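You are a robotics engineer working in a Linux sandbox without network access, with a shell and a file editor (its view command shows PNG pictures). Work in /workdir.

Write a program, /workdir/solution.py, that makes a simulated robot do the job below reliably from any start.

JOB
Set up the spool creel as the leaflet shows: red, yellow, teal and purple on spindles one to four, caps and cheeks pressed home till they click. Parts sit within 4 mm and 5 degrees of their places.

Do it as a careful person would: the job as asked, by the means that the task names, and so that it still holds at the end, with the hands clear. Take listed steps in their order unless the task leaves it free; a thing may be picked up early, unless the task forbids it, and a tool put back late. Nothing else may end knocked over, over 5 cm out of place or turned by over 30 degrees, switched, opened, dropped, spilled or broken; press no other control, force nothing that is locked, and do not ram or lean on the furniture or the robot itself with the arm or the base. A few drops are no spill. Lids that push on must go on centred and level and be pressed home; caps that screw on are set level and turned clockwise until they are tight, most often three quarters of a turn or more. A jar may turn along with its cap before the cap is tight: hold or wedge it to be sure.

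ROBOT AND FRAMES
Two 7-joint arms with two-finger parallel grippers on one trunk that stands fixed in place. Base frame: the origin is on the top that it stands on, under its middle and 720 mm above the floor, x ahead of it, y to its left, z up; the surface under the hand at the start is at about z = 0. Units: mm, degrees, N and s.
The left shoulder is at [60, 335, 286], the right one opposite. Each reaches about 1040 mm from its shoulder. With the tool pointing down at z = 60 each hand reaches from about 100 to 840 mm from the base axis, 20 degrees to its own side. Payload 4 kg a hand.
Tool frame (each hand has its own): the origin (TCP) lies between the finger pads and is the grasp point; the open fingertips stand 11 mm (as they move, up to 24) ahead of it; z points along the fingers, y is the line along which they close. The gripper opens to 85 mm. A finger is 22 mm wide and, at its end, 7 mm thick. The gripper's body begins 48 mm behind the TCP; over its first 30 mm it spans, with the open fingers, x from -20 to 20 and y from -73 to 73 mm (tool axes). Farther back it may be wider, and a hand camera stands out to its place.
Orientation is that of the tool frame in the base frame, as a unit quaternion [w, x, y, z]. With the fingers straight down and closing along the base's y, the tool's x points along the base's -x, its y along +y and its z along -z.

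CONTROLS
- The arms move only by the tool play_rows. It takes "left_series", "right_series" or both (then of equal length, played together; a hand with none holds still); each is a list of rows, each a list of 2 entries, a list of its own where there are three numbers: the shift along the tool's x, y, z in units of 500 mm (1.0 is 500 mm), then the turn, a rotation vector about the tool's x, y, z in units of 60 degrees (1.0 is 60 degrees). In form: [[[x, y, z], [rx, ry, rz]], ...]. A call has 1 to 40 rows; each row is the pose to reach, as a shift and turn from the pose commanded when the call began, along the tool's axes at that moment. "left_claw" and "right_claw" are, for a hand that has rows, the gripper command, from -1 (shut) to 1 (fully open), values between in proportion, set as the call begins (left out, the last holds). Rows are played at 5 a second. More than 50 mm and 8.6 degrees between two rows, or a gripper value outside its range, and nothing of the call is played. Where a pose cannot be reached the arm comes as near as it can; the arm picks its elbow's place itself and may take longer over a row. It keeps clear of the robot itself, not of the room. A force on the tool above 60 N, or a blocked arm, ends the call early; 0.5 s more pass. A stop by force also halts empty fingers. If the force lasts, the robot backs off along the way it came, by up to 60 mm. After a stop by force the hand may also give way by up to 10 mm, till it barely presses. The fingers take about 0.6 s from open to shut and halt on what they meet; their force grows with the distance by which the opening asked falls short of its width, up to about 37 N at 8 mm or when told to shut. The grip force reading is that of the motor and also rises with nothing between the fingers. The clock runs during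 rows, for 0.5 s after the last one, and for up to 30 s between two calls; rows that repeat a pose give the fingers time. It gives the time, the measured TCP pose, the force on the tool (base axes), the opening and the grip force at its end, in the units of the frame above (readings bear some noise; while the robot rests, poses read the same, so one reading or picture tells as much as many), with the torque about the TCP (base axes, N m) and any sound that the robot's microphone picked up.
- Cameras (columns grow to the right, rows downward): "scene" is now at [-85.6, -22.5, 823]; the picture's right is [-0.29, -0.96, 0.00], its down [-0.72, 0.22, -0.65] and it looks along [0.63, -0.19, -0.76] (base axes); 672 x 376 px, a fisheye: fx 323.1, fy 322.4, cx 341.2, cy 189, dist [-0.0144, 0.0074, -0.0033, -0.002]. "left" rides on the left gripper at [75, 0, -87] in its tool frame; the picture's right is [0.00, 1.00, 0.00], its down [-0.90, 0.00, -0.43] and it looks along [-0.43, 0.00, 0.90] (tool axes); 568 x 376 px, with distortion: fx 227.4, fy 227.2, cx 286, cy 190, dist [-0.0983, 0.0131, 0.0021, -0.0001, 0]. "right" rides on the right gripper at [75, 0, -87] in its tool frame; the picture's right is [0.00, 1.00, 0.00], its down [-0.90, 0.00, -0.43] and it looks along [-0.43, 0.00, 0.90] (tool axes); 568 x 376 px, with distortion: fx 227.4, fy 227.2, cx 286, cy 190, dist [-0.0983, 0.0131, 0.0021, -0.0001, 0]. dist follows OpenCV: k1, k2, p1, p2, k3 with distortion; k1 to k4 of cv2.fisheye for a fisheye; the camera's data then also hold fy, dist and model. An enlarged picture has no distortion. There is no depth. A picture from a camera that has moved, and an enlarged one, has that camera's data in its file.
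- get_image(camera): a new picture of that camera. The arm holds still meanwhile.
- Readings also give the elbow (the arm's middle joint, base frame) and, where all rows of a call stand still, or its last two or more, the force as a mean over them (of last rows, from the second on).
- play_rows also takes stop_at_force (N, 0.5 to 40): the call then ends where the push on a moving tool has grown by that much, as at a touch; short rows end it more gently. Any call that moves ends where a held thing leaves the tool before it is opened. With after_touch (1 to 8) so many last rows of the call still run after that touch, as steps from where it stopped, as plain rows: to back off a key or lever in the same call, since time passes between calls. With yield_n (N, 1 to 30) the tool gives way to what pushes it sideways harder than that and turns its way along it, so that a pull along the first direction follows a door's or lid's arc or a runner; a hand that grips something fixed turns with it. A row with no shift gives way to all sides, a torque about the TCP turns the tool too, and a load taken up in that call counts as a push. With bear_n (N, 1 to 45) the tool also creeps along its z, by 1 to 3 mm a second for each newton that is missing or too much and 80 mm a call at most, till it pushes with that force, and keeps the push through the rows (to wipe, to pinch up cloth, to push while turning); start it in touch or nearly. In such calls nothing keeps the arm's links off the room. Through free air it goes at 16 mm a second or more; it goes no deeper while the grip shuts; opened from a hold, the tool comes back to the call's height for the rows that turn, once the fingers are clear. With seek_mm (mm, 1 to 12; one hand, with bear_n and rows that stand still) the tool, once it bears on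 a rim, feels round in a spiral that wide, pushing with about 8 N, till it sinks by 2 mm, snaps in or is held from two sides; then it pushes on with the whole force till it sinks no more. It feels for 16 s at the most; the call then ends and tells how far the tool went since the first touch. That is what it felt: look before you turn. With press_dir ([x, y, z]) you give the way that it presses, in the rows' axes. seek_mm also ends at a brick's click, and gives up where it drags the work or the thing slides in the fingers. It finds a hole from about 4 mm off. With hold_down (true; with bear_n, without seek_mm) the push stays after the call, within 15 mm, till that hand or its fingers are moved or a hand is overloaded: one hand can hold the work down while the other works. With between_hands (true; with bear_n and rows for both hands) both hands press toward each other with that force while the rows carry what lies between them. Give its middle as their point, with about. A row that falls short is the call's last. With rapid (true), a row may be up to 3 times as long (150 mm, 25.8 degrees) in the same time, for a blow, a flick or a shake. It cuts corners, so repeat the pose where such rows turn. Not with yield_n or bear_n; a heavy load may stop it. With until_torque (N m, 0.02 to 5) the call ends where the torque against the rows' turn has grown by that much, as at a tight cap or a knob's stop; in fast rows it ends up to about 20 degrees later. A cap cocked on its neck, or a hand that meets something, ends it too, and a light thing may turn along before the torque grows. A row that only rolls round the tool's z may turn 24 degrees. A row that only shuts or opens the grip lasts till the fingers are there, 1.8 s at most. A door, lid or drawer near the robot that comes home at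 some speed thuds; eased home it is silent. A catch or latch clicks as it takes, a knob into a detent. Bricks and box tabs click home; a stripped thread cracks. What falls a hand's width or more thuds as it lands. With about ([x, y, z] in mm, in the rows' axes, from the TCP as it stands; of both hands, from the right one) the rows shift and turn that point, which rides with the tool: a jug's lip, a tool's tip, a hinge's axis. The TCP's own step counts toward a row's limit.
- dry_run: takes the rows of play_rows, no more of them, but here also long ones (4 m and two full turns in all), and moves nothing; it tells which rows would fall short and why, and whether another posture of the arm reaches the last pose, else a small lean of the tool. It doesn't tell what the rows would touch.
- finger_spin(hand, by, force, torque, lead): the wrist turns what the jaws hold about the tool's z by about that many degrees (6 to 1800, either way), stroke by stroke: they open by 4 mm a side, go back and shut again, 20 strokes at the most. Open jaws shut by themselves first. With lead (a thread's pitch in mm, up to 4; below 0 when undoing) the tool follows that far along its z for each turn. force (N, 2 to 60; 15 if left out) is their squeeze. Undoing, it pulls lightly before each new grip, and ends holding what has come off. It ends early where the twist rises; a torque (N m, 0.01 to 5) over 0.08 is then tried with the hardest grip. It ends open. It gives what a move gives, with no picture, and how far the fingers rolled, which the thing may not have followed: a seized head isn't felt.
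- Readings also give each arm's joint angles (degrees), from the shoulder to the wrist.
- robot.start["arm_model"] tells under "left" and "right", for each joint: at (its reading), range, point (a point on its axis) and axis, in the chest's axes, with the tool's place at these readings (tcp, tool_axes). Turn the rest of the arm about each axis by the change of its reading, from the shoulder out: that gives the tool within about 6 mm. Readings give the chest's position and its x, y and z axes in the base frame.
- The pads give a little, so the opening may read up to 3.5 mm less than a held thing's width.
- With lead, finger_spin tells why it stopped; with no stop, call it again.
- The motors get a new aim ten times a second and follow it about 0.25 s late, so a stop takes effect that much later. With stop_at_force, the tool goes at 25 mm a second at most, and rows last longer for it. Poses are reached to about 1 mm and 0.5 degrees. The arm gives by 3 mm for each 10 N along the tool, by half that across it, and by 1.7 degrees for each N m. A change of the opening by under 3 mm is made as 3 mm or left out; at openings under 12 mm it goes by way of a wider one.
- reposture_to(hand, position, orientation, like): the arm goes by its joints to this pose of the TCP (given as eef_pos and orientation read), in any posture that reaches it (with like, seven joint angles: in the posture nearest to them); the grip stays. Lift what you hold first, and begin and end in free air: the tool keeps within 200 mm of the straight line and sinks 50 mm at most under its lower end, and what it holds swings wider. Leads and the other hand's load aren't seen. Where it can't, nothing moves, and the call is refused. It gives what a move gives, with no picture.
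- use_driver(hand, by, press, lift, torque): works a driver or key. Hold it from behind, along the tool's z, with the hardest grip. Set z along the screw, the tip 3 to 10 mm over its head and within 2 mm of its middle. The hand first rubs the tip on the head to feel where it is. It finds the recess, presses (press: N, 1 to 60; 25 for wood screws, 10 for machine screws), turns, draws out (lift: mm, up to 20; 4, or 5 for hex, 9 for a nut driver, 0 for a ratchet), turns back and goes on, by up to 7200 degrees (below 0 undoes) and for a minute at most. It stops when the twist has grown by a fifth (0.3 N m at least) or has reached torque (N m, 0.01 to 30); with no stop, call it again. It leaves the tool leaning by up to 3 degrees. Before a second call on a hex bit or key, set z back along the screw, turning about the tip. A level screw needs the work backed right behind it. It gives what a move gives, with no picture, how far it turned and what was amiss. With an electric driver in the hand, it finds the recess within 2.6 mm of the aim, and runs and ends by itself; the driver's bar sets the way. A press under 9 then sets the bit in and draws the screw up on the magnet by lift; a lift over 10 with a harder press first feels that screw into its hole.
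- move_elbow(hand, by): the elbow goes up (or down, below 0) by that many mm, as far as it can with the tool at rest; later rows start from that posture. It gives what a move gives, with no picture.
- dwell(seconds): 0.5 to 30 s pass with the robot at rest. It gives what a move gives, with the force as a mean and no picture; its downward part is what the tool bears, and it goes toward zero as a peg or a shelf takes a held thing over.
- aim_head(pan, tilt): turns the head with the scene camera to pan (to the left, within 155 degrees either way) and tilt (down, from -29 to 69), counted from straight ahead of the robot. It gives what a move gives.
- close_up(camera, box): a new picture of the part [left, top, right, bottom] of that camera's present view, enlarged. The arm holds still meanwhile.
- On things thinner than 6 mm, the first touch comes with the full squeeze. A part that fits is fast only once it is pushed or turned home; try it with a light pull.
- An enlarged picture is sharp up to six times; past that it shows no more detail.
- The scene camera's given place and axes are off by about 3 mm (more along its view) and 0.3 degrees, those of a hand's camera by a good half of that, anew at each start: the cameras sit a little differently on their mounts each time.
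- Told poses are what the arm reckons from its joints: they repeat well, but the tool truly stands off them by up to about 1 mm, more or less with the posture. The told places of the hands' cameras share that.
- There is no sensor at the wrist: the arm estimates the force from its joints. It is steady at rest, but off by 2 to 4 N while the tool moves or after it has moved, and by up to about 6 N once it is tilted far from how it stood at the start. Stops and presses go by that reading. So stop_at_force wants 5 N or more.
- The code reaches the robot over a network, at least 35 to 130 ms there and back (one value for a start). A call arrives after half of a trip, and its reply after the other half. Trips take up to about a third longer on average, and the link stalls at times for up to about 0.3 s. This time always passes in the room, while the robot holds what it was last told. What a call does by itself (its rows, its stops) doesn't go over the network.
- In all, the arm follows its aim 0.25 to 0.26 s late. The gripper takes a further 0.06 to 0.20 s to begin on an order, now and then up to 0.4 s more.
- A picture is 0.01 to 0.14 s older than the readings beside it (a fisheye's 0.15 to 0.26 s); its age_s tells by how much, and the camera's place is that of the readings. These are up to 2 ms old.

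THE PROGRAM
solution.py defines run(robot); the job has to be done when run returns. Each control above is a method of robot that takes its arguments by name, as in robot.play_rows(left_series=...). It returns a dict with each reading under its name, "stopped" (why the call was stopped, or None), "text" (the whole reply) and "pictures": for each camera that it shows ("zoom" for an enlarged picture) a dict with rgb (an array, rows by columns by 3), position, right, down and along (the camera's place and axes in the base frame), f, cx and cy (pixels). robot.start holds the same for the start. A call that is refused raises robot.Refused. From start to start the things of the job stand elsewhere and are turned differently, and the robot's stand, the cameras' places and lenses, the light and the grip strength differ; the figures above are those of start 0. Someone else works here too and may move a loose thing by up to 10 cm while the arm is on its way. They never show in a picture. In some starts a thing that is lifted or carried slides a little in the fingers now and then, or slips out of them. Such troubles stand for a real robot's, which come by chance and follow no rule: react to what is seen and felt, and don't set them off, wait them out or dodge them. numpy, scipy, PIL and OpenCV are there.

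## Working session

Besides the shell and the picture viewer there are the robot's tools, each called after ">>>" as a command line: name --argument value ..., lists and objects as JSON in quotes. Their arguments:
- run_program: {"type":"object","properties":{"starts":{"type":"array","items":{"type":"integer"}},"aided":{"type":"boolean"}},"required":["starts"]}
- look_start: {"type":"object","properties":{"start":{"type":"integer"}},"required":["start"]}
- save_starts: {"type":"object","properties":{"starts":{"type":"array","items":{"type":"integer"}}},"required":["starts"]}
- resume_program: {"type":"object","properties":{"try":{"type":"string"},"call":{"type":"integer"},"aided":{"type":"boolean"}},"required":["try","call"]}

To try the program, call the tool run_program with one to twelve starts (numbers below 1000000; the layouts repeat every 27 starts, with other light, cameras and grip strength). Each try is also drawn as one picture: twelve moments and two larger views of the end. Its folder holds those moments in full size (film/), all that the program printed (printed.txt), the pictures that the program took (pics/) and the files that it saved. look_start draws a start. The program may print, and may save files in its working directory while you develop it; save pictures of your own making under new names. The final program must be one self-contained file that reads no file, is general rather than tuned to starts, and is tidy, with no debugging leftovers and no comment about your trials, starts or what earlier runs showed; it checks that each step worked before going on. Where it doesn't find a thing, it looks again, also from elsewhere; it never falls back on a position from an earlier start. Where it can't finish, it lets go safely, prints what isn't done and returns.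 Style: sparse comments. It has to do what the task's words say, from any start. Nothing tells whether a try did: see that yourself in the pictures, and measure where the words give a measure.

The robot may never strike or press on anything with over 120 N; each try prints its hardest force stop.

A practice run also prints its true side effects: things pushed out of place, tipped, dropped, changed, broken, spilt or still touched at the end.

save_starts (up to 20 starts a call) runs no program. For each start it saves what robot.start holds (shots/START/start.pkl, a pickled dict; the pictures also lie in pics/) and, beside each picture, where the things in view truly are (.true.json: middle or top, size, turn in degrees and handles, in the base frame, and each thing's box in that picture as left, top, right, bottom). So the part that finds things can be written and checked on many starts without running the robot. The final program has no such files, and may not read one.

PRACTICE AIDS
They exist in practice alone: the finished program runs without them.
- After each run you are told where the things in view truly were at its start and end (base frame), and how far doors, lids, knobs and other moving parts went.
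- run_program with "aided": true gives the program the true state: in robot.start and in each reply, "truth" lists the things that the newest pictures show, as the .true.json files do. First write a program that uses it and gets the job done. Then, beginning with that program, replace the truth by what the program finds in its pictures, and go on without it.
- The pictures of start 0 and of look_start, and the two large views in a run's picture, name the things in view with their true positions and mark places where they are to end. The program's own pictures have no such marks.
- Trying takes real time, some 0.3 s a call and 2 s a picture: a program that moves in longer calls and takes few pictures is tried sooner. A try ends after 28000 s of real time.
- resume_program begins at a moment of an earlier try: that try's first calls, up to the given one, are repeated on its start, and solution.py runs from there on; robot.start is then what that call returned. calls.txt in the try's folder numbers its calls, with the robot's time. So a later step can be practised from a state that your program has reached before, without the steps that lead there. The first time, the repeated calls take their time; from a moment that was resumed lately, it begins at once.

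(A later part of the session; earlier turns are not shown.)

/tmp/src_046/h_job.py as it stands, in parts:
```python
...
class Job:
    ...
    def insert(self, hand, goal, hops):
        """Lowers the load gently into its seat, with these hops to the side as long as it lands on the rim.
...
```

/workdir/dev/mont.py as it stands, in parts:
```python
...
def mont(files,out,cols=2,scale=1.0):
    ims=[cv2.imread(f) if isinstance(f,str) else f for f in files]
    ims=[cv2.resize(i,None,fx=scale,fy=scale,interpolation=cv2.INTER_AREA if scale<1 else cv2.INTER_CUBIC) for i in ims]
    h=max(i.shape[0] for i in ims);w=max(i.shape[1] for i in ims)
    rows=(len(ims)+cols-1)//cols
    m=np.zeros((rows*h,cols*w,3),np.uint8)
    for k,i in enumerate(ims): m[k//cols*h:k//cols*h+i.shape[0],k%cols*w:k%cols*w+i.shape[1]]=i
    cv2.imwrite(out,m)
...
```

View /workdir/runs/046_start108/film.png

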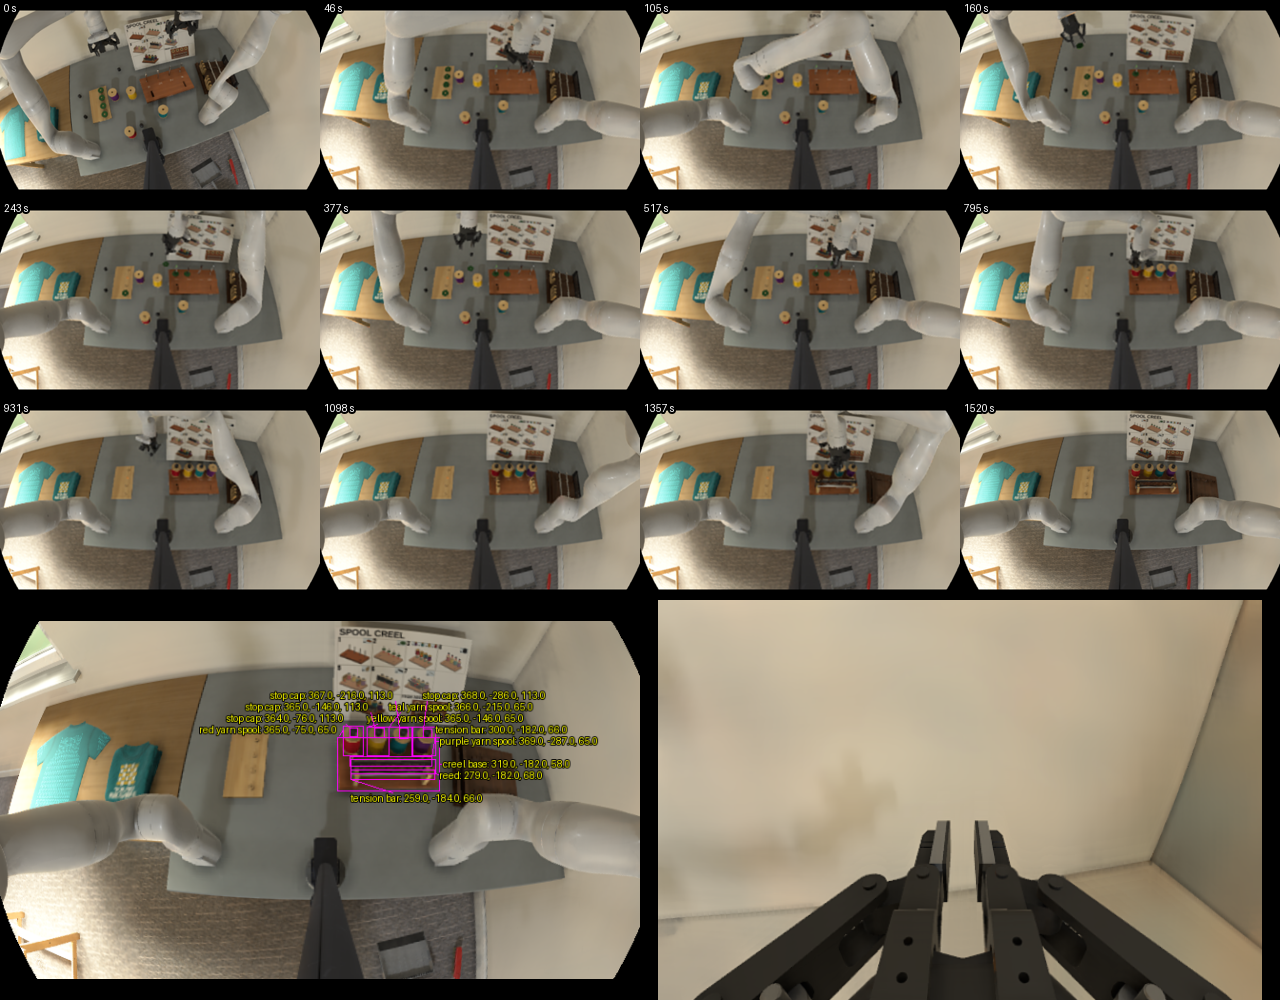

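```bash
cd /workdir; cat runs/046_start108/printed.txt; ls runs/046_start108/pics | wc -l; ls runs/046_start108/pics | head -20; sed -n 100,330p runs/046_start108/calls.txt | awk '{printf "%s:%s:%s ", $1,$2,substr($4,1,4)} END{print ""}'; cat dev/mont.py; cat runs/046_start108/pics/$(ls runs/046_start108/pics | grep json | sed -n 30p)
```

```text
The creel is set up.
402
000_left.json
000_left.png
000_right.json
000_right.png
000_scene.json
000_scene.png
007_scene.json
007_scene.png
008_zoom.json
008_zoom.png
009_zoom.json
009_zoom.png
010_zoom.json
010_zoom.png
014_zoom.json
014_zoom.png
017_zoom.json
017_zoom.png
020_zoom.json
020_zoom.png
100:235.9:repo 101:240.2:repo 102:240.3:clos 103:243.4:play 104:245.1:repo 105:250.8:play 106:252.5:play 107:253.9:play 108:255.3:play 109:256.7:play 110:258.1:play 111:259.2:play 112:261.4:play 113:262.6:play 114:265.2:repo 115:265.3:clos 116:270.3:repo 117:274.8:repo 118:276.9:repo 119:278.9:repo 120:279.0:clos 121:284.7:repo 122:290.0:repo 123:290.1:clos 124:293.2:play 125:294.6:repo 126:300.4:play 127:302.1:play 128:303.5:play 129:304.9:play 130:306.4:play 131:307.8:play 132:308.8:play 133:311.0:play 134:312.4:play 135:317.0:repo 136:321.4:repo 137:323.8:repo 138:326.1:repo 139:326.2:clos 140:328.9:repo 141:331.3:repo 142:333.5:repo 143:336.5:repo 144:336.6:clos 145:342.2:repo 146:342.3:clos 147:346.2:play 148:348.0:repo 149:353.8:play 150:355.4:play 151:356.9:play 152:358.3:play 153:359.7:play 154:361.1:play 155:362.1:play 156:364.4:play 157:365.6:play 158:368.4:repo 159:368.5:clos 160:372.0:repo 161:372.1:clos 162:377.4:repo 163:382.3:repo 164:382.4:clos 165:385.9:play 166:387.6:repo 167:393.4:play 168:395.0:play 169:396.4:play 170:397.8:play 171:399.3:play 172:400.7:play 173:401.7:play 174:403.9:play 175:405.1:play 176:407.4:repo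 177:407.5:clos 178:411.4:repo 179:411.5:clos 180:418.8:repo 181:418.9:clos 182:422.0:play 183:425.4:repo 184:431.3:play 185:432.9:play 186:434.3:play 187:435.7:play 188:437.1:play 189:438.6:play 190:439.6:play 191:441.8:play 192:443.2:play 193:446.1:repo 194:446.2:clos 195:449.8:repo 196:449.9:clos 197:455.5:repo 198:460.7:repo 199:460.8:clos 200:464.1:play 201:465.7:repo 202:471.5:play 203:473.1:play 204:474.5:play 205:475.9:play 206:477.4:play 207:478.8:play 208:479.8:play 209:482.0:play 210:483.4:play 211:486.1:repo 212:486.2:clos 213:490.5:repo 214:490.6:clos 215:497.9:repo 216:498.0:clos 217:499.7:repo 218:500.5:play 219:500.6:clos 220:501.4:clos 221:507.7:play 222:507.8:clos 223:509.8:play 224:511.5:play 225:512.9:play 226:515.1:play 227:517.3:repo 228:517.4:clos 229:517.6:clos 230:518.0:clos 231:521.8:play 232:523.0:play 233:524.3:play 234:530.3:play 235:531.9:play 236:533.7:play 237:533.9:clos 238:536.9:repo 239:539.5:repo 240:542.0:repo 241:544.4:repo 242:545.3:play 243:545.4:clos 244:546.0:clos 245:551.3:play 246:551.4:clos 247:553.6:play 248:555.0:play 249:556.5:play 250:558.5:play 251:561.3:repo 252:564.0:repo 253:564.2:clos 254:564.3:clos 255:564.7:clos 256:568.0:play 257:569.2:play 258:576.7:play 259:578.1:play 260:580.1:play 261:580.2:clos 262:583.7:repo 263:586.8:repo 264:588.0:play 265:588.1:clos 266:588.8:clos 267:594.1:play 268:594.2:clos 269:597.2:play 270:598.6:play 271:600.1:play 272:602.3:play 273:604.5:repo 274:604.6:clos 275:605.4:clos 276:605.8:clos 277:609.1:play 278:610.3:play 279:611.6:play 280:612.8:play 281:620.4:play 282:621.8:play 283:623.5:play 284:623.6:clos 285:625.4:repo 286:626.4:play 287:626.5:clos 288:626.9:clos 289:632.1:play 290:632.2:clos 291:635.3:play 292:637.2:play 293:638.7:play 294:640.9:play 295:642.5:repo 296:643.8:repo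 297:643.9:clos 298:644.7:clos 299:645.1:clos 300:648.4:play 301:649.6:play 302:650.9:play 303:658.5:play 304:659.9:play 305:661.5:play 306:661.6:clos 307:664.2:repo 308:666.5:repo 309:669.4:repo 310:672.2:repo 311:673.4:play 312:673.5:clos 313:673.8:clos 314:679.0:play 315:679.1:clos 316:682.0:play 317:684.0:play 318:685.4:play 319:687.6:play 320:689.9:repo 321:690.0:clos 322:690.7:clos 323:691.1:clos 324:694.5:play 325:695.7:play 326:696.9:play 327:698.1:play 328:705.8:play 329:707.6:play 330:709.2:play 
import sys,cv2,numpy as np
def mont(files,out,cols=2,scale=1.0):
    ims=[cv2.imread(f) if isinstance(f,str) else f for f in files]
    ims=[cv2.resize(i,None,fx=scale,fy=scale,interpolation=cv2.INTER_AREA if scale<1 else cv2.INTER_CUBIC) for i in ims]
    h=max(i.shape[0] for i in ims);w=max(i.shape[1] for i in ims)
    rows=(len(ims)+cols-1)//cols
    m=np.zeros((rows*h,cols*w,3),np.uint8)
    for k,i in enumerate(ims): m[k//cols*h:k//cols*h+i.shape[0],k%cols*w:k%cols*w+i.shape[1]]=i
    cv2.imwrite(out,m)
if __name__=='__main__': mont(sys.argv[4:],sys.argv[1],int(sys.argv[2]),float(sys.argv[3]))
{"position": [315.4, -167.3, 270.7], "right": [0.0378, -0.9992, -0.0014], "down": [-0.9668, -0.0362, -0.2529], "along": [0.2526, 0.0109, -0.9675], "f": 190.5, "cx": 277.5, "cy": 187.7, "age_s": 0.05}
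```

```bash
cd /workdir; sed -n 30,100p runs/046_start108/calls.txt | awk '{printf "%s:%s:%s ", $1,$2,substr($4,1,4)} END{print ""}'; echo; sed -n 330,784p runs/046_start108/calls.txt | awk '{printf "%s:%s ", $1,substr($4,1,1)} END{print ""}'
cat > /tmp/m.py <<'EOF'
import sys,glob,cv2,re
sys.path.insert(0,'/workdir/dev')
from mont import mont
run,a,b,out,cols,sc=sys.argv[1],int(sys.argv[2]),int(sys.argv[3]),sys.argv[4],int(sys.argv[5]),float(sys.argv[6])
ims=[]
for f in sorted(glob.glob(f'/workdir/runs/{run}/pics/*_zoom.png')):
    n=int(f.split('/')[-1].split('_')[0])
    if a<=n<=b:
        im=cv2.resize(cv2.imread(f),(568,376)); cv2.putText(im,str(n),(8,40),0,1.3,(0,255,255),3); ims.append(im)
mont(ims,out,cols,sc)
EOF
python3 /tmp/m.py 046_start108 76 222 /tmp/a.png 6 0.5
```

```text
30:80.2:clos 31:83.3:repo 32:83.4:clos 33:83.6:clos 34:84.5:clos 35:90.3:repo 36:91.6:play 37:91.7:clos 38:92.7:clos 39:98.1:play 40:98.2:clos 41:100.5:play 42:101.7:play 43:103.1:play 44:105.1:play 45:107.6:repo 46:107.7:clos 47:107.9:clos 48:108.3:clos 49:111.7:play 50:112.9:play 51:114.1:play 52:121.5:play 53:123.0:play 54:125.0:play 55:125.1:clos 56:131.9:repo 57:138.2:repo 58:140.6:repo 59:143.0:repo 60:144.2:play 61:144.3:clos 62:145.2:clos 63:150.7:play 64:150.8:clos 65:153.1:play 66:154.5:play 67:155.9:play 68:158.0:play 69:159.5:repo 70:166.9:repo 71:173.9:repo 72:175.3:repo 73:175.4:clos 74:175.6:clos 75:175.9:clos 76:179.3:play 77:180.5:play 78:181.7:play 79:182.9:play 80:190.4:play 81:191.8:play 82:193.8:play 83:193.9:clos 84:200.3:repo 85:206.2:repo 86:208.8:repo 87:211.4:repo 88:212.4:play 89:212.5:clos 90:213.2:clos 91:218.8:play 92:218.9:clos 93:220.9:play 94:222.6:play 95:224.0:play 96:226.0:play 97:228.4:repo 98:231.1:repo 99:231.2:clos 100:235.9:repo 

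330:p 331:c 332:r 333:r 334:r 335:r 336:p 337:c 338:c 339:p 340:c 341:p 342:p 343:p 344:p 345:r 346:c 347:c 348:c 349:p 350:p 351:p 352:p 353:p 354:p 355:c 356:r 357:r 358:r 359:r 360:p 361:c 362:c 363:p 364:c 365:p 366:p 367:p 368:p 369:r 370:c 371:c 372:c 373:p 374:p 375:p 376:p 377:p 378:p 379:p 380:c 381:p 382:r 383:p 384:p 385:p 386:p 387:p 388:p 389:c 390:r 391:r 392:r 393:r 394:r 395:p 396:c 397:c 398:p 399:c 400:p 401:p 402:p 403:p 404:r 405:r 406:c 407:c 408:c 409:p 410:p 411:p 412:p 413:p 414:p 415:c 416:p 417:r 418:p 419:p 420:p 421:p 422:p 423:p 424:c 425:r 426:r 427:c 428:r 429:p 430:c 431:c 432:p 433:c 434:p 435:p 436:p 437:p 438:r 439:r 440:c 441:c 442:c 443:c 444:p 445:p 446:p 447:p 448:p 449:c 450:p 451:r 452:p 453:p 454:p 455:p 456:p 457:p 458:c 459:r 460:p 461:c 462:c 463:p 464:c 465:p 466:p 467:p 468:p 469:r 470:r 471:c 472:c 473:c 474:p 475:p 476:p 477:p 478:p 479:c 480:p 481:r 482:p 483:p 484:p 485:p 486:c 487:r 488:r 489:c 490:r 491:c 492:c 493:r 494:p 495:c 496:p 497:c 498:p 499:p 500:p 501:p 502:r 503:c 504:c 505:c 506:p 507:p 508:p 509:p 510:p 511:c 512:p 513:r 514:p 515:p 516:p 517:p 518:p 519:p 520:c 521:r 522:p 523:c 524:p 525:c 526:p 527:p 528:p 529:p 530:r 531:c 532:c 533:c 534:p 535:p 536:p 537:p 538:p 539:c 540:p 541:r 542:r 543:r 544:r 545:p 546:p 547:p 548:p 549:p 550:p 551:c 552:r 553:r 554:r 555:r 556:p 557:c 558:p 559:c 560:p 561:p 562:p 563:p 564:r 565:r 566:c 567:c 568:p 569:p 570:p 571:p 572:p 573:p 574:p 575:c 576:r 577:c 578:r 579:p 580:c 581:p 582:c 583:p 584:p 585:p 586:p 587:r 588:r 589:c 590:c 591:p 592:p 593:p 594:p 595:p 596:p 597:p 598:c 599:r 600:c 601:r 602:p 603:c 604:p 605:c 606:p 607:p 608:p 609:p 610:r 611:r 612:c 613:c 614:p 615:p 616:p 617:p 618:p 619:p 620:p 621:c 622:p 623:r 624:c 625:c 626:p 627:p 628:p 629:p 630:p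 631:c 632:p 633:p 634:p 635:p 636:p 637:c 638:p 639:p 640:p 641:p 642:p 643:c 644:p 645:p 646:p 647:p 648:p 649:p 650:p 651:c 652:p 653:p 654:r 655:c 656:c 657:p 658:p 659:p 660:p 661:p 662:c 663:p 664:r 665:c 666:c 667:p 668:p 669:p 670:p 671:p 672:p 673:c 674:p 675:p 676:p 677:p 678:p 679:c 680:p 681:p 682:p 683:p 684:p 685:p 686:c 687:p 688:p 689:p 690:p 691:p 692:c 693:p 694:p 695:p 696:p 697:p 698:p 699:p 700:c 701:r 702:r 703:c 704:r 705:r 706:r 707:r 708:p 709:c 710:c 711:p 712:c 713:p 714:p 715:r 716:r 717:r 718:r 719:c 720:r 721:r 722:r 723:r 724:p 725:c 726:c 727:p 728:c 729:p 730:p 731:r 732:r 733:r 734:r 735:r 736:c 737:r 738:r 739:r 740:r 741:r 742:p 743:c 744:c 745:p 746:c 747:p 748:p 749:r 750:r 751:r 752:r 753:r 754:c 755:r 756:r 757:r 758:r 759:r 760:p 761:c 762:c 763:p 764:c 765:p 766:p 767:p 768:p 769:r 770:c 771:c 772:p 773:p 774:p 775:p 776:p 777:p 778:p 779:c 780:r 781:r 782:c 783:r 784:r 
```

View /tmp/a.png

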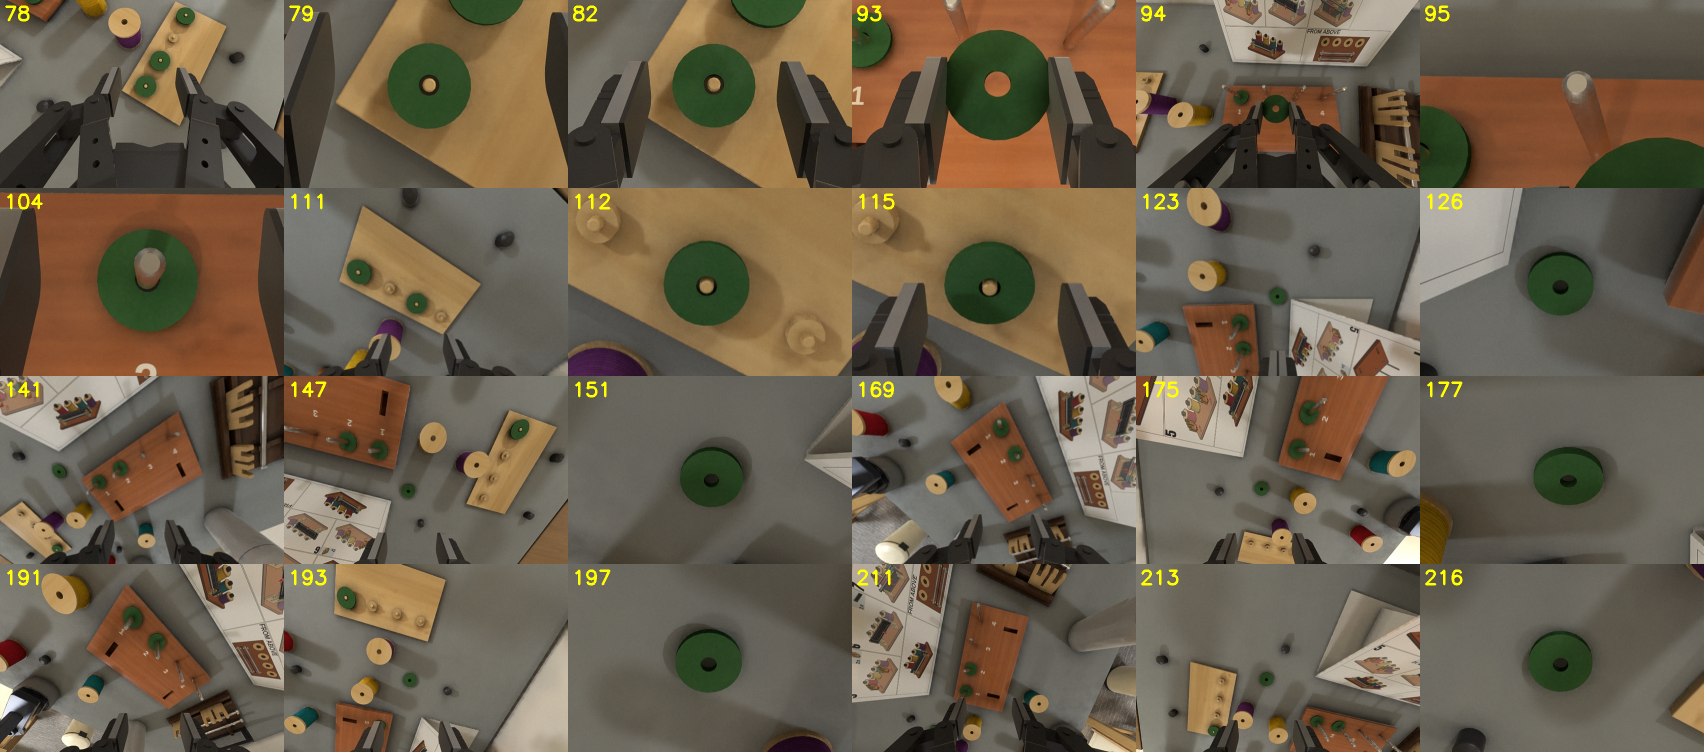

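```bash
cd /workdir; ls runs/046_start108/pics/*zoom.png | sed 's/.*\///; s/_zoom.png//' | tr '\n' ' '; python3 /tmp/m.py 046_start108 610 1000 /tmp/a.png 6 0.55; python3 /tmp/m.py 046_start108 217 300 /tmp/b.png 6 0.5
```

```text
008 009 010 014 017 020 025 031 034 037 040 042 043 044 048 049 052 059 060 061 070 078 079 082 093 094 095 104 111 112 115 123 126 141 147 151 169 175 177 191 193 197 211 213 216 230 232 235 249 252 254 257 258 260 267 268 269 276 283 284 286 293 294 295 302 306 307 309 315 316 317 326 329 330 332 340 341 342 349 355 356 359 365 366 367 375 382 383 385 391 392 393 401 407 408 410 416 417 418 427 436 443 444 446 454 455 456 463 472 475 478 479 482 489 490 491 492 498 507 510 511 514 521 522 523 529 536 539 541 542 545 548 554 555 556 562 571 574 576 583 584 585 591 603 610 612 619 620 628 630 633 636 643 644 652 654 657 659 666 667 676 679 680 686 692 698 706 710 711 718 721 722 729 735 742 748 756 760 766 767 769 776 782 783 785 793 801 802 804 812 819 820 822 828 829 837 841 
```

View /tmp/a.png

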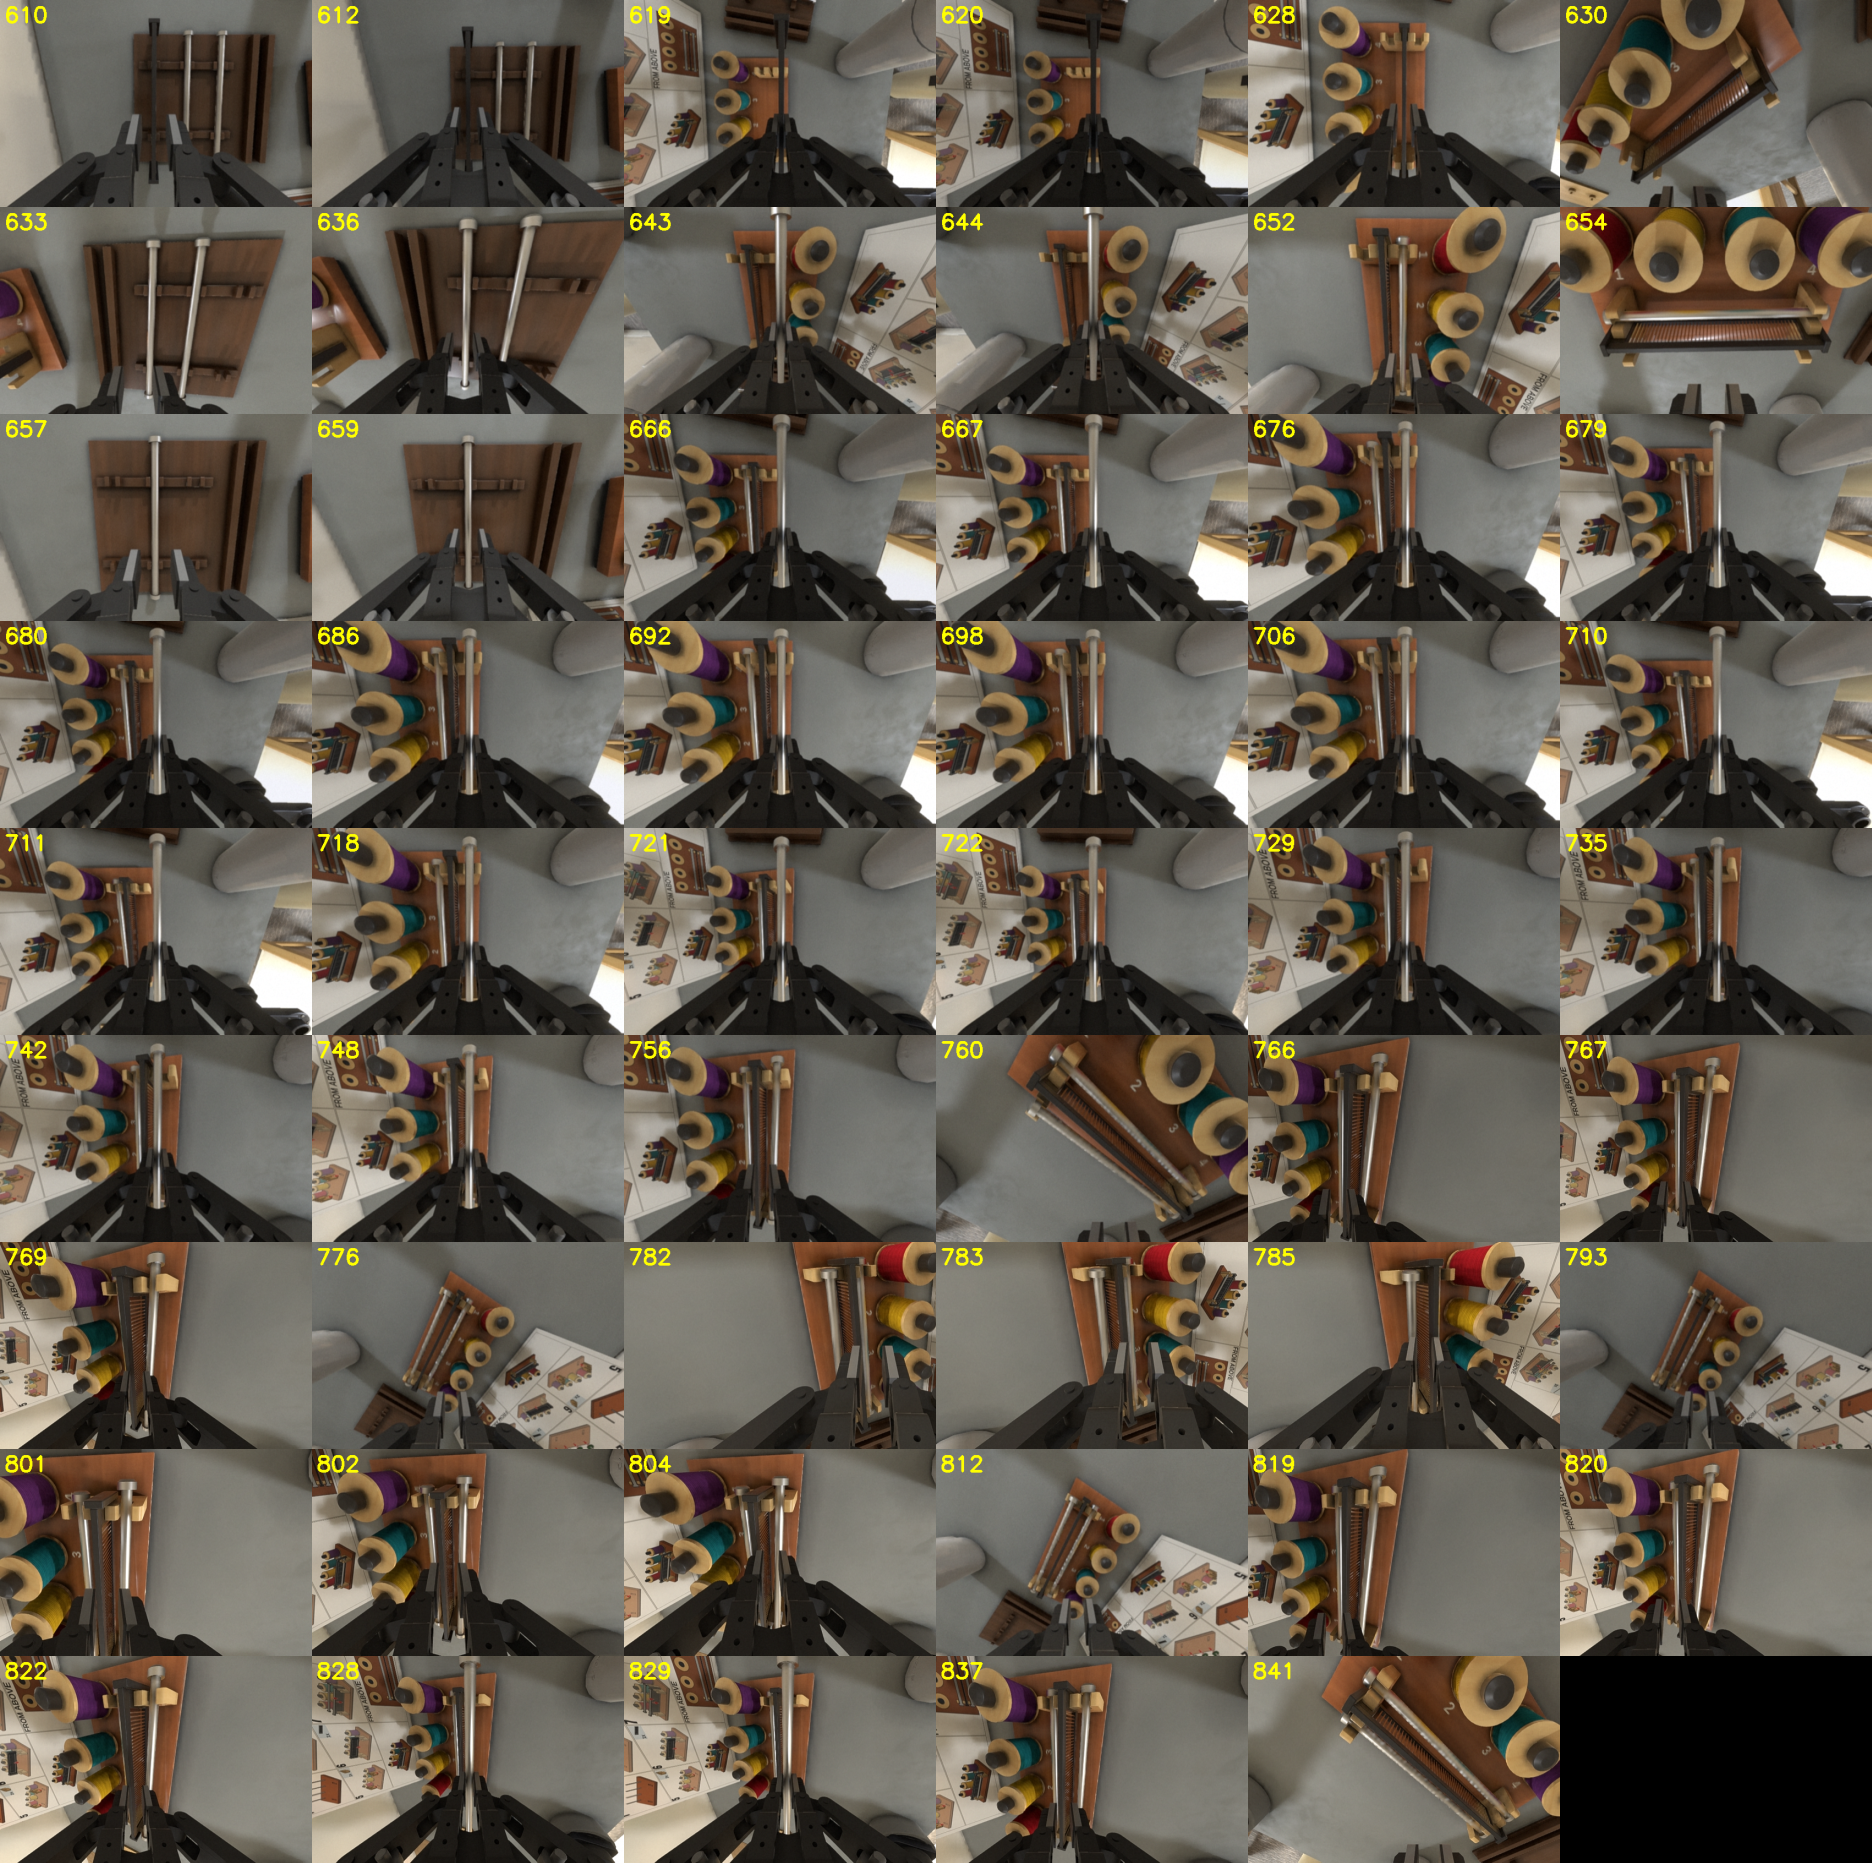

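View /tmp/b.png

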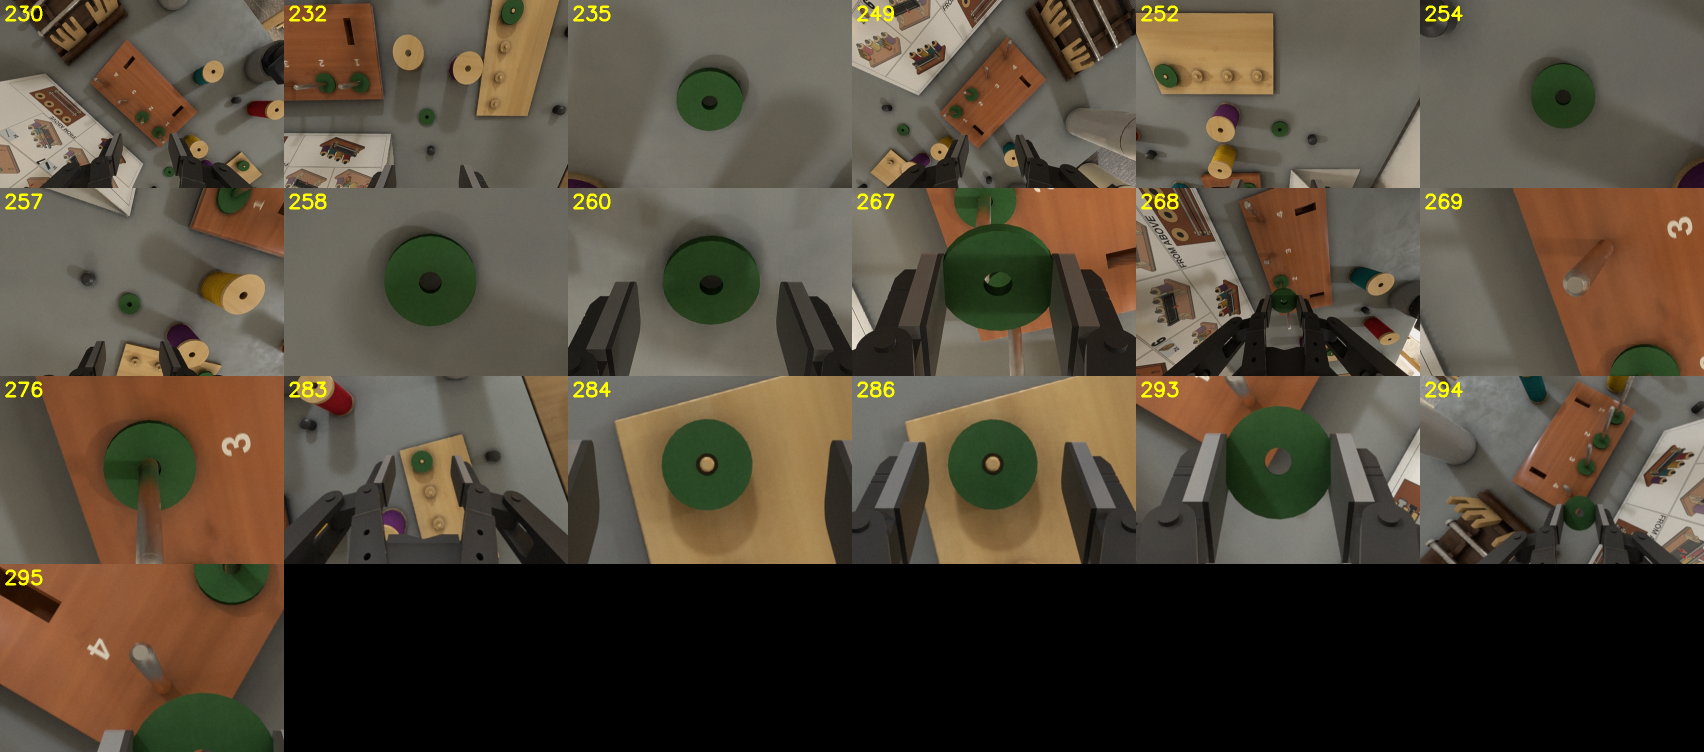

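```bash
cd /workdir/runs/046_start108/pics; python3 /workdir/dev/mont.py /tmp/a.png 3 1.1 659_zoom.png 666_zoom.png 676_zoom.png 706_zoom.png 748_zoom.png 756_zoom.png 760_zoom.png 769_zoom.png 841_zoom.png; cat /workdir/dev/lib.py; cat /workdir/dev/py; for n in 659 666 667 676 679 686 692 698 706 710 718 721 729 735 742 748 756 760; do echo $n $(cat ${n}_zoom.json); done; sed -n 600,700p ../calls.txt | awk '{printf "%s:%s:%s ", $1,$2,substr($4,1,1)} END{print ""}'
```

```text
import glob,pickle,os,sys,json,time
import numpy as np
np.set_printoptions(precision=2,suppress=True,linewidth=170)
for _f in sorted(glob.glob('/workdir/src/?_*.py')): exec(compile(open(_f).read(),_f,'exec'))
from mont import mont
def P(n,d): return pickle.load(open(f'/workdir/runs/{d}/{n}.pkl','rb'))
def draw(view,things,others=(),gamma=0.7,scale=1):
    im=(255*(view.rgb[...,::-1]/255.)**gamma).astype('u1').copy()
    im=cv2.resize(im,None,fx=scale,fy=scale,interpolation=cv2.INTER_CUBIC)
    for t in things:
        Pp,tn,out=t.solid.outline(apply(inv(t.pose),view.eye))
        seen=view.sees(apply(t.pose,Pp+.35*out),[*things,*others])
        for u in view.project(apply(t.pose,Pp[seen])):
            u=(u+.5)*scale-.5
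            cv2.circle(im,(int(round(u[0]*16)),int(round(u[1]*16))),14,(255,255,0),-1,cv2.LINE_AA,4)
    return im
def show(T): return np.r_[T[:3,3],rotvec(T)]
def V(n,d):
    v=View.__new__(View); v.__dict__.update(P(n,d))
    if d=='008_start0': v.centre=v.centre-.5
    if hasattr(v,'tool'): v.screens=[Thing(fingers(round(v.gap)),v.tool)]
    return v
def bundle(make,dims,free,groups,T0,prior=(1.5,1.5,1.5,.2,.2,.2),others=(),iters=6,first=(2,2,2,.3,.3,.7)):
    """fit dims and one pose per group of views"""
    dims=dict(dims); T0s=T0 if isinstance(T0,list) else [T0]*len(groups)
    poses=[fit(g,Thing(make(**dims),T),first,others)[0].pose for g,T in zip(groups,T0s)]
    n=len(free); prior=np.array(prior)
    for it in range(iters):
        S=make(**dims); A=np.eye(n+6*len(groups))*1e-1; b=np.zeros(len(A)); res=[]
        for gi,g in enumerate(groups):
            sl=slice(n+6*gi,n+6*gi+6); A[sl,sl]+=np.diag(prior**-2.); b[sl]-=show(inv(T0s[gi])@poses[gi])/prior**2
            for v in g:
                t=Trace(v,Thing(S,poses[gi]),others,np.array([1,1,1,0,0,0.]))
                if len(t.pixels)<4: continue
                off,w=t.nearest_edges(np.zeros(6),[1,.8,.6,.4,.3,.3,.3,.3][it]); w=w/(0.5**2+(0.15*t.scale)**2)
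                Pp=t.P; own=np.argmin([np.abs(p.distance(Pp))+np.abs(np.sort(np.abs(np.abs(Pp-p.middle)-p.half),1)[:,1] if p.axis is None else 0)+(0 if p.drawn else 9) for p in S.pieces],0)
                J=np.zeros((len(Pp),len(A))); J[:,sl]=t.slope
                for k,name in enumerate(free):
                    S2=make(**{**dims,name:dims[name]+.1})
                    m=np.array([p.middle for p in S.pieces])[own];h=np.array([p.half for p in S.pieces])[own]
                    m2=np.array([p.middle for p in S2.pieces])[own];h2=np.array([p.half for p in S2.pieces])[own]
                    J[:,k]=((v.project(apply(poses[gi],m2+(Pp-m)/h*h2))-t.pixels)*t.normals).sum(1)*10
                A+=J.T@(J*w[:,None]); b+=J.T@(off*w); res.append(np.sqrt(np.sum(w*(off/t.scale)**2)/w.sum()))
        x=np.linalg.solve(A,b)
        for k,name in enumerate(free): dims[name]+=x[k]
        poses=[T@shift(*x[n+6*i:n+6*i+3])@turn(*x[n+6*i+3:n+6*i+6]) for i,T in enumerate(poses)]
    sd=np.sqrt(np.diag(np.linalg.inv(A)))
    print({k:'%.2f+-%.2f'%(dims[k],sd[i]) for i,k in enumerate(free)},'rms',np.array(res))
    for T in poses: print('  ',show(T))
    return make(**dims),poses
def truth(s):
    out=[]
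    for f in sorted(glob.glob(f'/workdir/shots/{s}/pics/*.true.json')):
        for t in json.load(open(f))['things']:
            if not any(o['name']==t['name'] and o['centre']==t['centre'] for o in out): out.append(t)
    return out
SURV=(0,1,3,7,11,12,13,14,16,17,18,19)
def unspec(s):
    sol,pose,name=s
    if isinstance(sol,str): sol=globals()[sol]
    else: sol=Solid(*[Piece(*zip(m-h,m+h),axis=a,cut=c,drawn=d) for m,h,a,c,d in sol])
    return Thing(sol,pose,name)
def F(run,k):
    d=pickle.load(open(f'/workdir/runs/{run}/fits/{k:03d}.pkl','rb')); vs=[]
    for x in d['views']:
        v=View.__new__(View); v.__dict__.update(x); v.rgb=cv2.imdecode(x['rgb'],1); v.screens=[unspec(s) for s in x['screens']]; vs.append(v)
    return vs,unspec(d['thing']),d['spread'],[unspec(s) for s in d['others']]
def load_job(run,n):
    d=pickle.load(open(f'/workdir/runs/{run}/state/{n}.pkl','rb'))
    class R: pass
    r=R(); r.start={**d['start'],'pictures':{}}
    for s in ('left','right'):
        arm=Arm(r.start,s); T=arm.forward(PARKED[None])[0][0]
        r.start.update({s+'_eef_pos':T[:3,3],s+'_orientation':np.roll(Rotation.from_matrix(T[:3,:3]).as_quat(),1),s+'_joint angles':PARKED,s+'_finger_gap':30})
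    job=Job(r); b=job.bench
    b.fixtures={k:unspec(t) for k,t in d['fixtures'].items()}; b.spots,b.unseen=d['spots'],d['unseen']
    for k in ('room','loose','racked','fallen','placed'): setattr(b,k,[unspec(t) for t in d.get(k,())])
    return job
#!/bin/bash
cd /workdir; PYTHONPATH=dev:$PYTHONPATH python3 "$@"
659 {"position": [236.3, -533.9, 167.8], "right": [0.1447, 0.9895, 0.0005], "down": [0.9626, -0.1409, 0.2317], "along": [0.2293, -0.0331, -0.9728], "f": 186.8, "cx": 284.8, "cy": 194.6, "age_s": 0.042}
666 {"position": [239.4, -248.5, 264.5], "right": [-0.9995, -0.0332, 0.0044], "down": [-0.0312, 0.9714, 0.2353], "along": [-0.0121, 0.235, -0.9719], "f": 184.8, "cx": 285.8, "cy": 192.5, "age_s": 0.044}
667 {"position": [239.5, -248.5, 264.6], "right": [-0.9995, -0.0327, 0.0042], "down": [-0.0308, 0.9715, 0.2353], "along": [-0.0117, 0.235, -0.9719], "f": 184.8, "cx": 285.8, "cy": 192.5, "age_s": 0.026}
676 {"position": [259.6, -235.3, 218.8], "right": [-0.9997, -0.0258, -0.0015], "down": [-0.0254, 0.9669, 0.2542], "along": [-0.0051, 0.2542, -0.9672], "f": 184.8, "cx": 285.8, "cy": 192.5, "age_s": 0.026}
679 {"position": [241.3, -241.8, 262.0], "right": [-0.9997, -0.0254, -0.0013], "down": [-0.0248, 0.9666, 0.2552], "along": [-0.0053, 0.2552, -0.9668], "f": 184.8, "cx": 285.8, "cy": 192.5, "age_s": 0.026}
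686 {"position": [260.0, -234.3, 218.6], "right": [-0.9996, -0.0285, 0.0011], "down": [-0.0273, 0.9684, 0.2479], "along": [-0.0082, 0.2478, -0.9688], "f": 184.8, "cx": 285.8, "cy": 192.5, "age_s": 0.048}
692 {"position": [260.7, -234.3, 218.8], "right": [-0.9997, -0.024, 0.0057], "down": [-0.0219, 0.9691, 0.246], "along": [-0.0114, 0.2458, -0.9693], "f": 184.8, "cx": 285.8, "cy": 192.5, "age_s": 0.031}
698 {"position": [259.6, -233.2, 219.6], "right": [-0.9998, -0.0239, 0.0], "down": [-0.0232, 0.9706, 0.2395], "along": [-0.0058, 0.2395, -0.9709], "f": 184.8, "cx": 285.8, "cy": 192.5, "age_s": 0.026}
706 {"position": [258.0, -235.5, 221.1], "right": [-0.9998, -0.0168, -0.0099], "down": [-0.0188, 0.9634, 0.2675], "along": [0.005, 0.2677, -0.9635], "f": 184.8, "cx": 285.8, "cy": 192.5, "age_s": 0.052}
710 {"position": [232.8, -258.8, 264.9], "right": [-0.9999, -0.0179, 0.0016], "down": [-0.0167, 0.9577, 0.2874], "along": [-0.0067, 0.2873, -0.9578], "f": 184.8, "cx": 285.8, "cy": 192.5, "age_s": 0.04}
718 {"position": [259.8, -234.2, 221.3], "right": [-0.9997, -0.0264, -0.0004], "down": [-0.0258, 0.9723, 0.2323], "along": [-0.0057, 0.2322, -0.9726], "f": 184.8, "cx": 285.8, "cy": 192.5, "age_s": 0.03}
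721 {"position": [208.4, -233.6, 265.6], "right": [-0.9696, -0.0262, -0.2433], "down": [-0.0736, 0.9795, 0.1875], "along": [0.2334, 0.1997, -0.9517], "f": 184.8, "cx": 285.8, "cy": 192.5, "age_s": 0.05}
729 {"position": [233.5, -234.8, 218.3], "right": [-0.9671, -0.0441, -0.2509], "down": [-0.106, 0.9652, 0.2391], "along": [0.2317, 0.2578, -0.9381], "f": 184.8, "cx": 285.8, "cy": 192.5, "age_s": 0.046}
735 {"position": [231.9, -227.6, 218.6], "right": [-0.97, -0.035, -0.2408], "down": [-0.086, 0.9749, 0.2052], "along": [0.2276, 0.2198, -0.9487], "f": 184.8, "cx": 285.8, "cy": 192.5, "age_s": 0.035}
742 {"position": [232.2, -227.6, 218.7], "right": [-0.969, -0.0374, -0.2444], "down": [-0.0892, 0.9748, 0.2043], "along": [0.2305, 0.2198, -0.948], "f": 184.8, "cx": 285.8, "cy": 192.5, "age_s": 0.023}
748 {"position": [229.6, -234.0, 221.1], "right": [-0.9689, -0.0358, -0.2447], "down": [-0.0938, 0.9688, 0.2294], "along": [0.2289, 0.2452, -0.9421], "f": 184.8, "cx": 285.8, "cy": 192.5, "age_s": 0.028}
756 {"position": [232.8, -241.3, 260.4], "right": [-0.9703, -0.0203, -0.2411], "down": [-0.0882, 0.9576, 0.2743], "along": [0.2252, 0.2874, -0.931], "f": 249.1, "cx": 250.6, "cy": 216.1, "age_s": 0.032}
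760 {"position": [348.9, -91.8, 290.5], "right": [0.7083, -0.7059, -0.0046], "down": [-0.5343, -0.5404, 0.65], "along": [-0.4613, -0.4579, -0.7599], "f": 382.8, "cx": 323.1, "cy": 310.9, "age_s": 0.044}
600:1190.1:c 601:1198.9:r 602:1200.1:p 603:1200.2:c 604:1205.5:p 605:1205.6:c 606:1208.2:p 607:1209.6:p 608:1211.0:p 609:1213.1:p 610:1215.6:r 611:1218.0:r 612:1218.1:c 613:1218.5:c 614:1222.9:p 615:1224.1:p 616:1225.3:p 617:1226.5:p 618:1228.8:p 619:1230.0:p 620:1231.3:p 621:1231.4:c 622:1233.1:p 623:1235.9:r 624:1236.0:c 625:1236.3:c 626:1240.5:p 627:1241.7:p 628:1244.1:p 629:1245.2:p 630:1246.4:p 631:1246.5:c 632:1248.0:p 633:1249.3:p 634:1251.6:p 635:1252.8:p 636:1254.0:p 637:1254.1:c 638:1255.7:p 639:1256.9:p 640:1259.3:p 641:1260.5:p 642:1261.7:p 643:1261.8:c 644:1263.3:p 645:1264.5:p 646:1265.7:p 647:1267.0:p 648:1269.7:p 649:1270.9:p 650:1272.1:p 651:1272.2:c 652:1273.8:p 653:1275.2:p 654:1279.3:r 655:1279.4:c 656:1279.7:c 657:1284.5:p 658:1285.7:p 659:1288.5:p 660:1289.7:p 661:1290.9:p 662:1291.0:c 663:1292.6:p 664:1297.0:r 665:1297.1:c 666:1297.4:c 667:1301.7:p 668:1302.9:p 669:1304.1:p 670:1305.3:p 671:1307.5:p 672:1308.7:p 673:1308.8:c 674:1310.4:p 675:1311.6:p 676:1314.5:p 677:1315.7:p 678:1316.9:p 679:1317.0:c 680:1318.6:p 681:1319.8:p 682:1321.1:p 683:1323.9:p 684:1325.1:p 685:1326.3:p 686:1326.4:c 687:1327.9:p 688:1329.1:p 689:1331.7:p 690:1332.9:p 691:1334.1:p 692:1334.2:c 693:1335.7:p 694:1336.9:p 695:1338.1:p 696:1339.3:p 697:1342.5:p 698:1343.8:p 699:1345.4:p 700:1345.5:c 
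```

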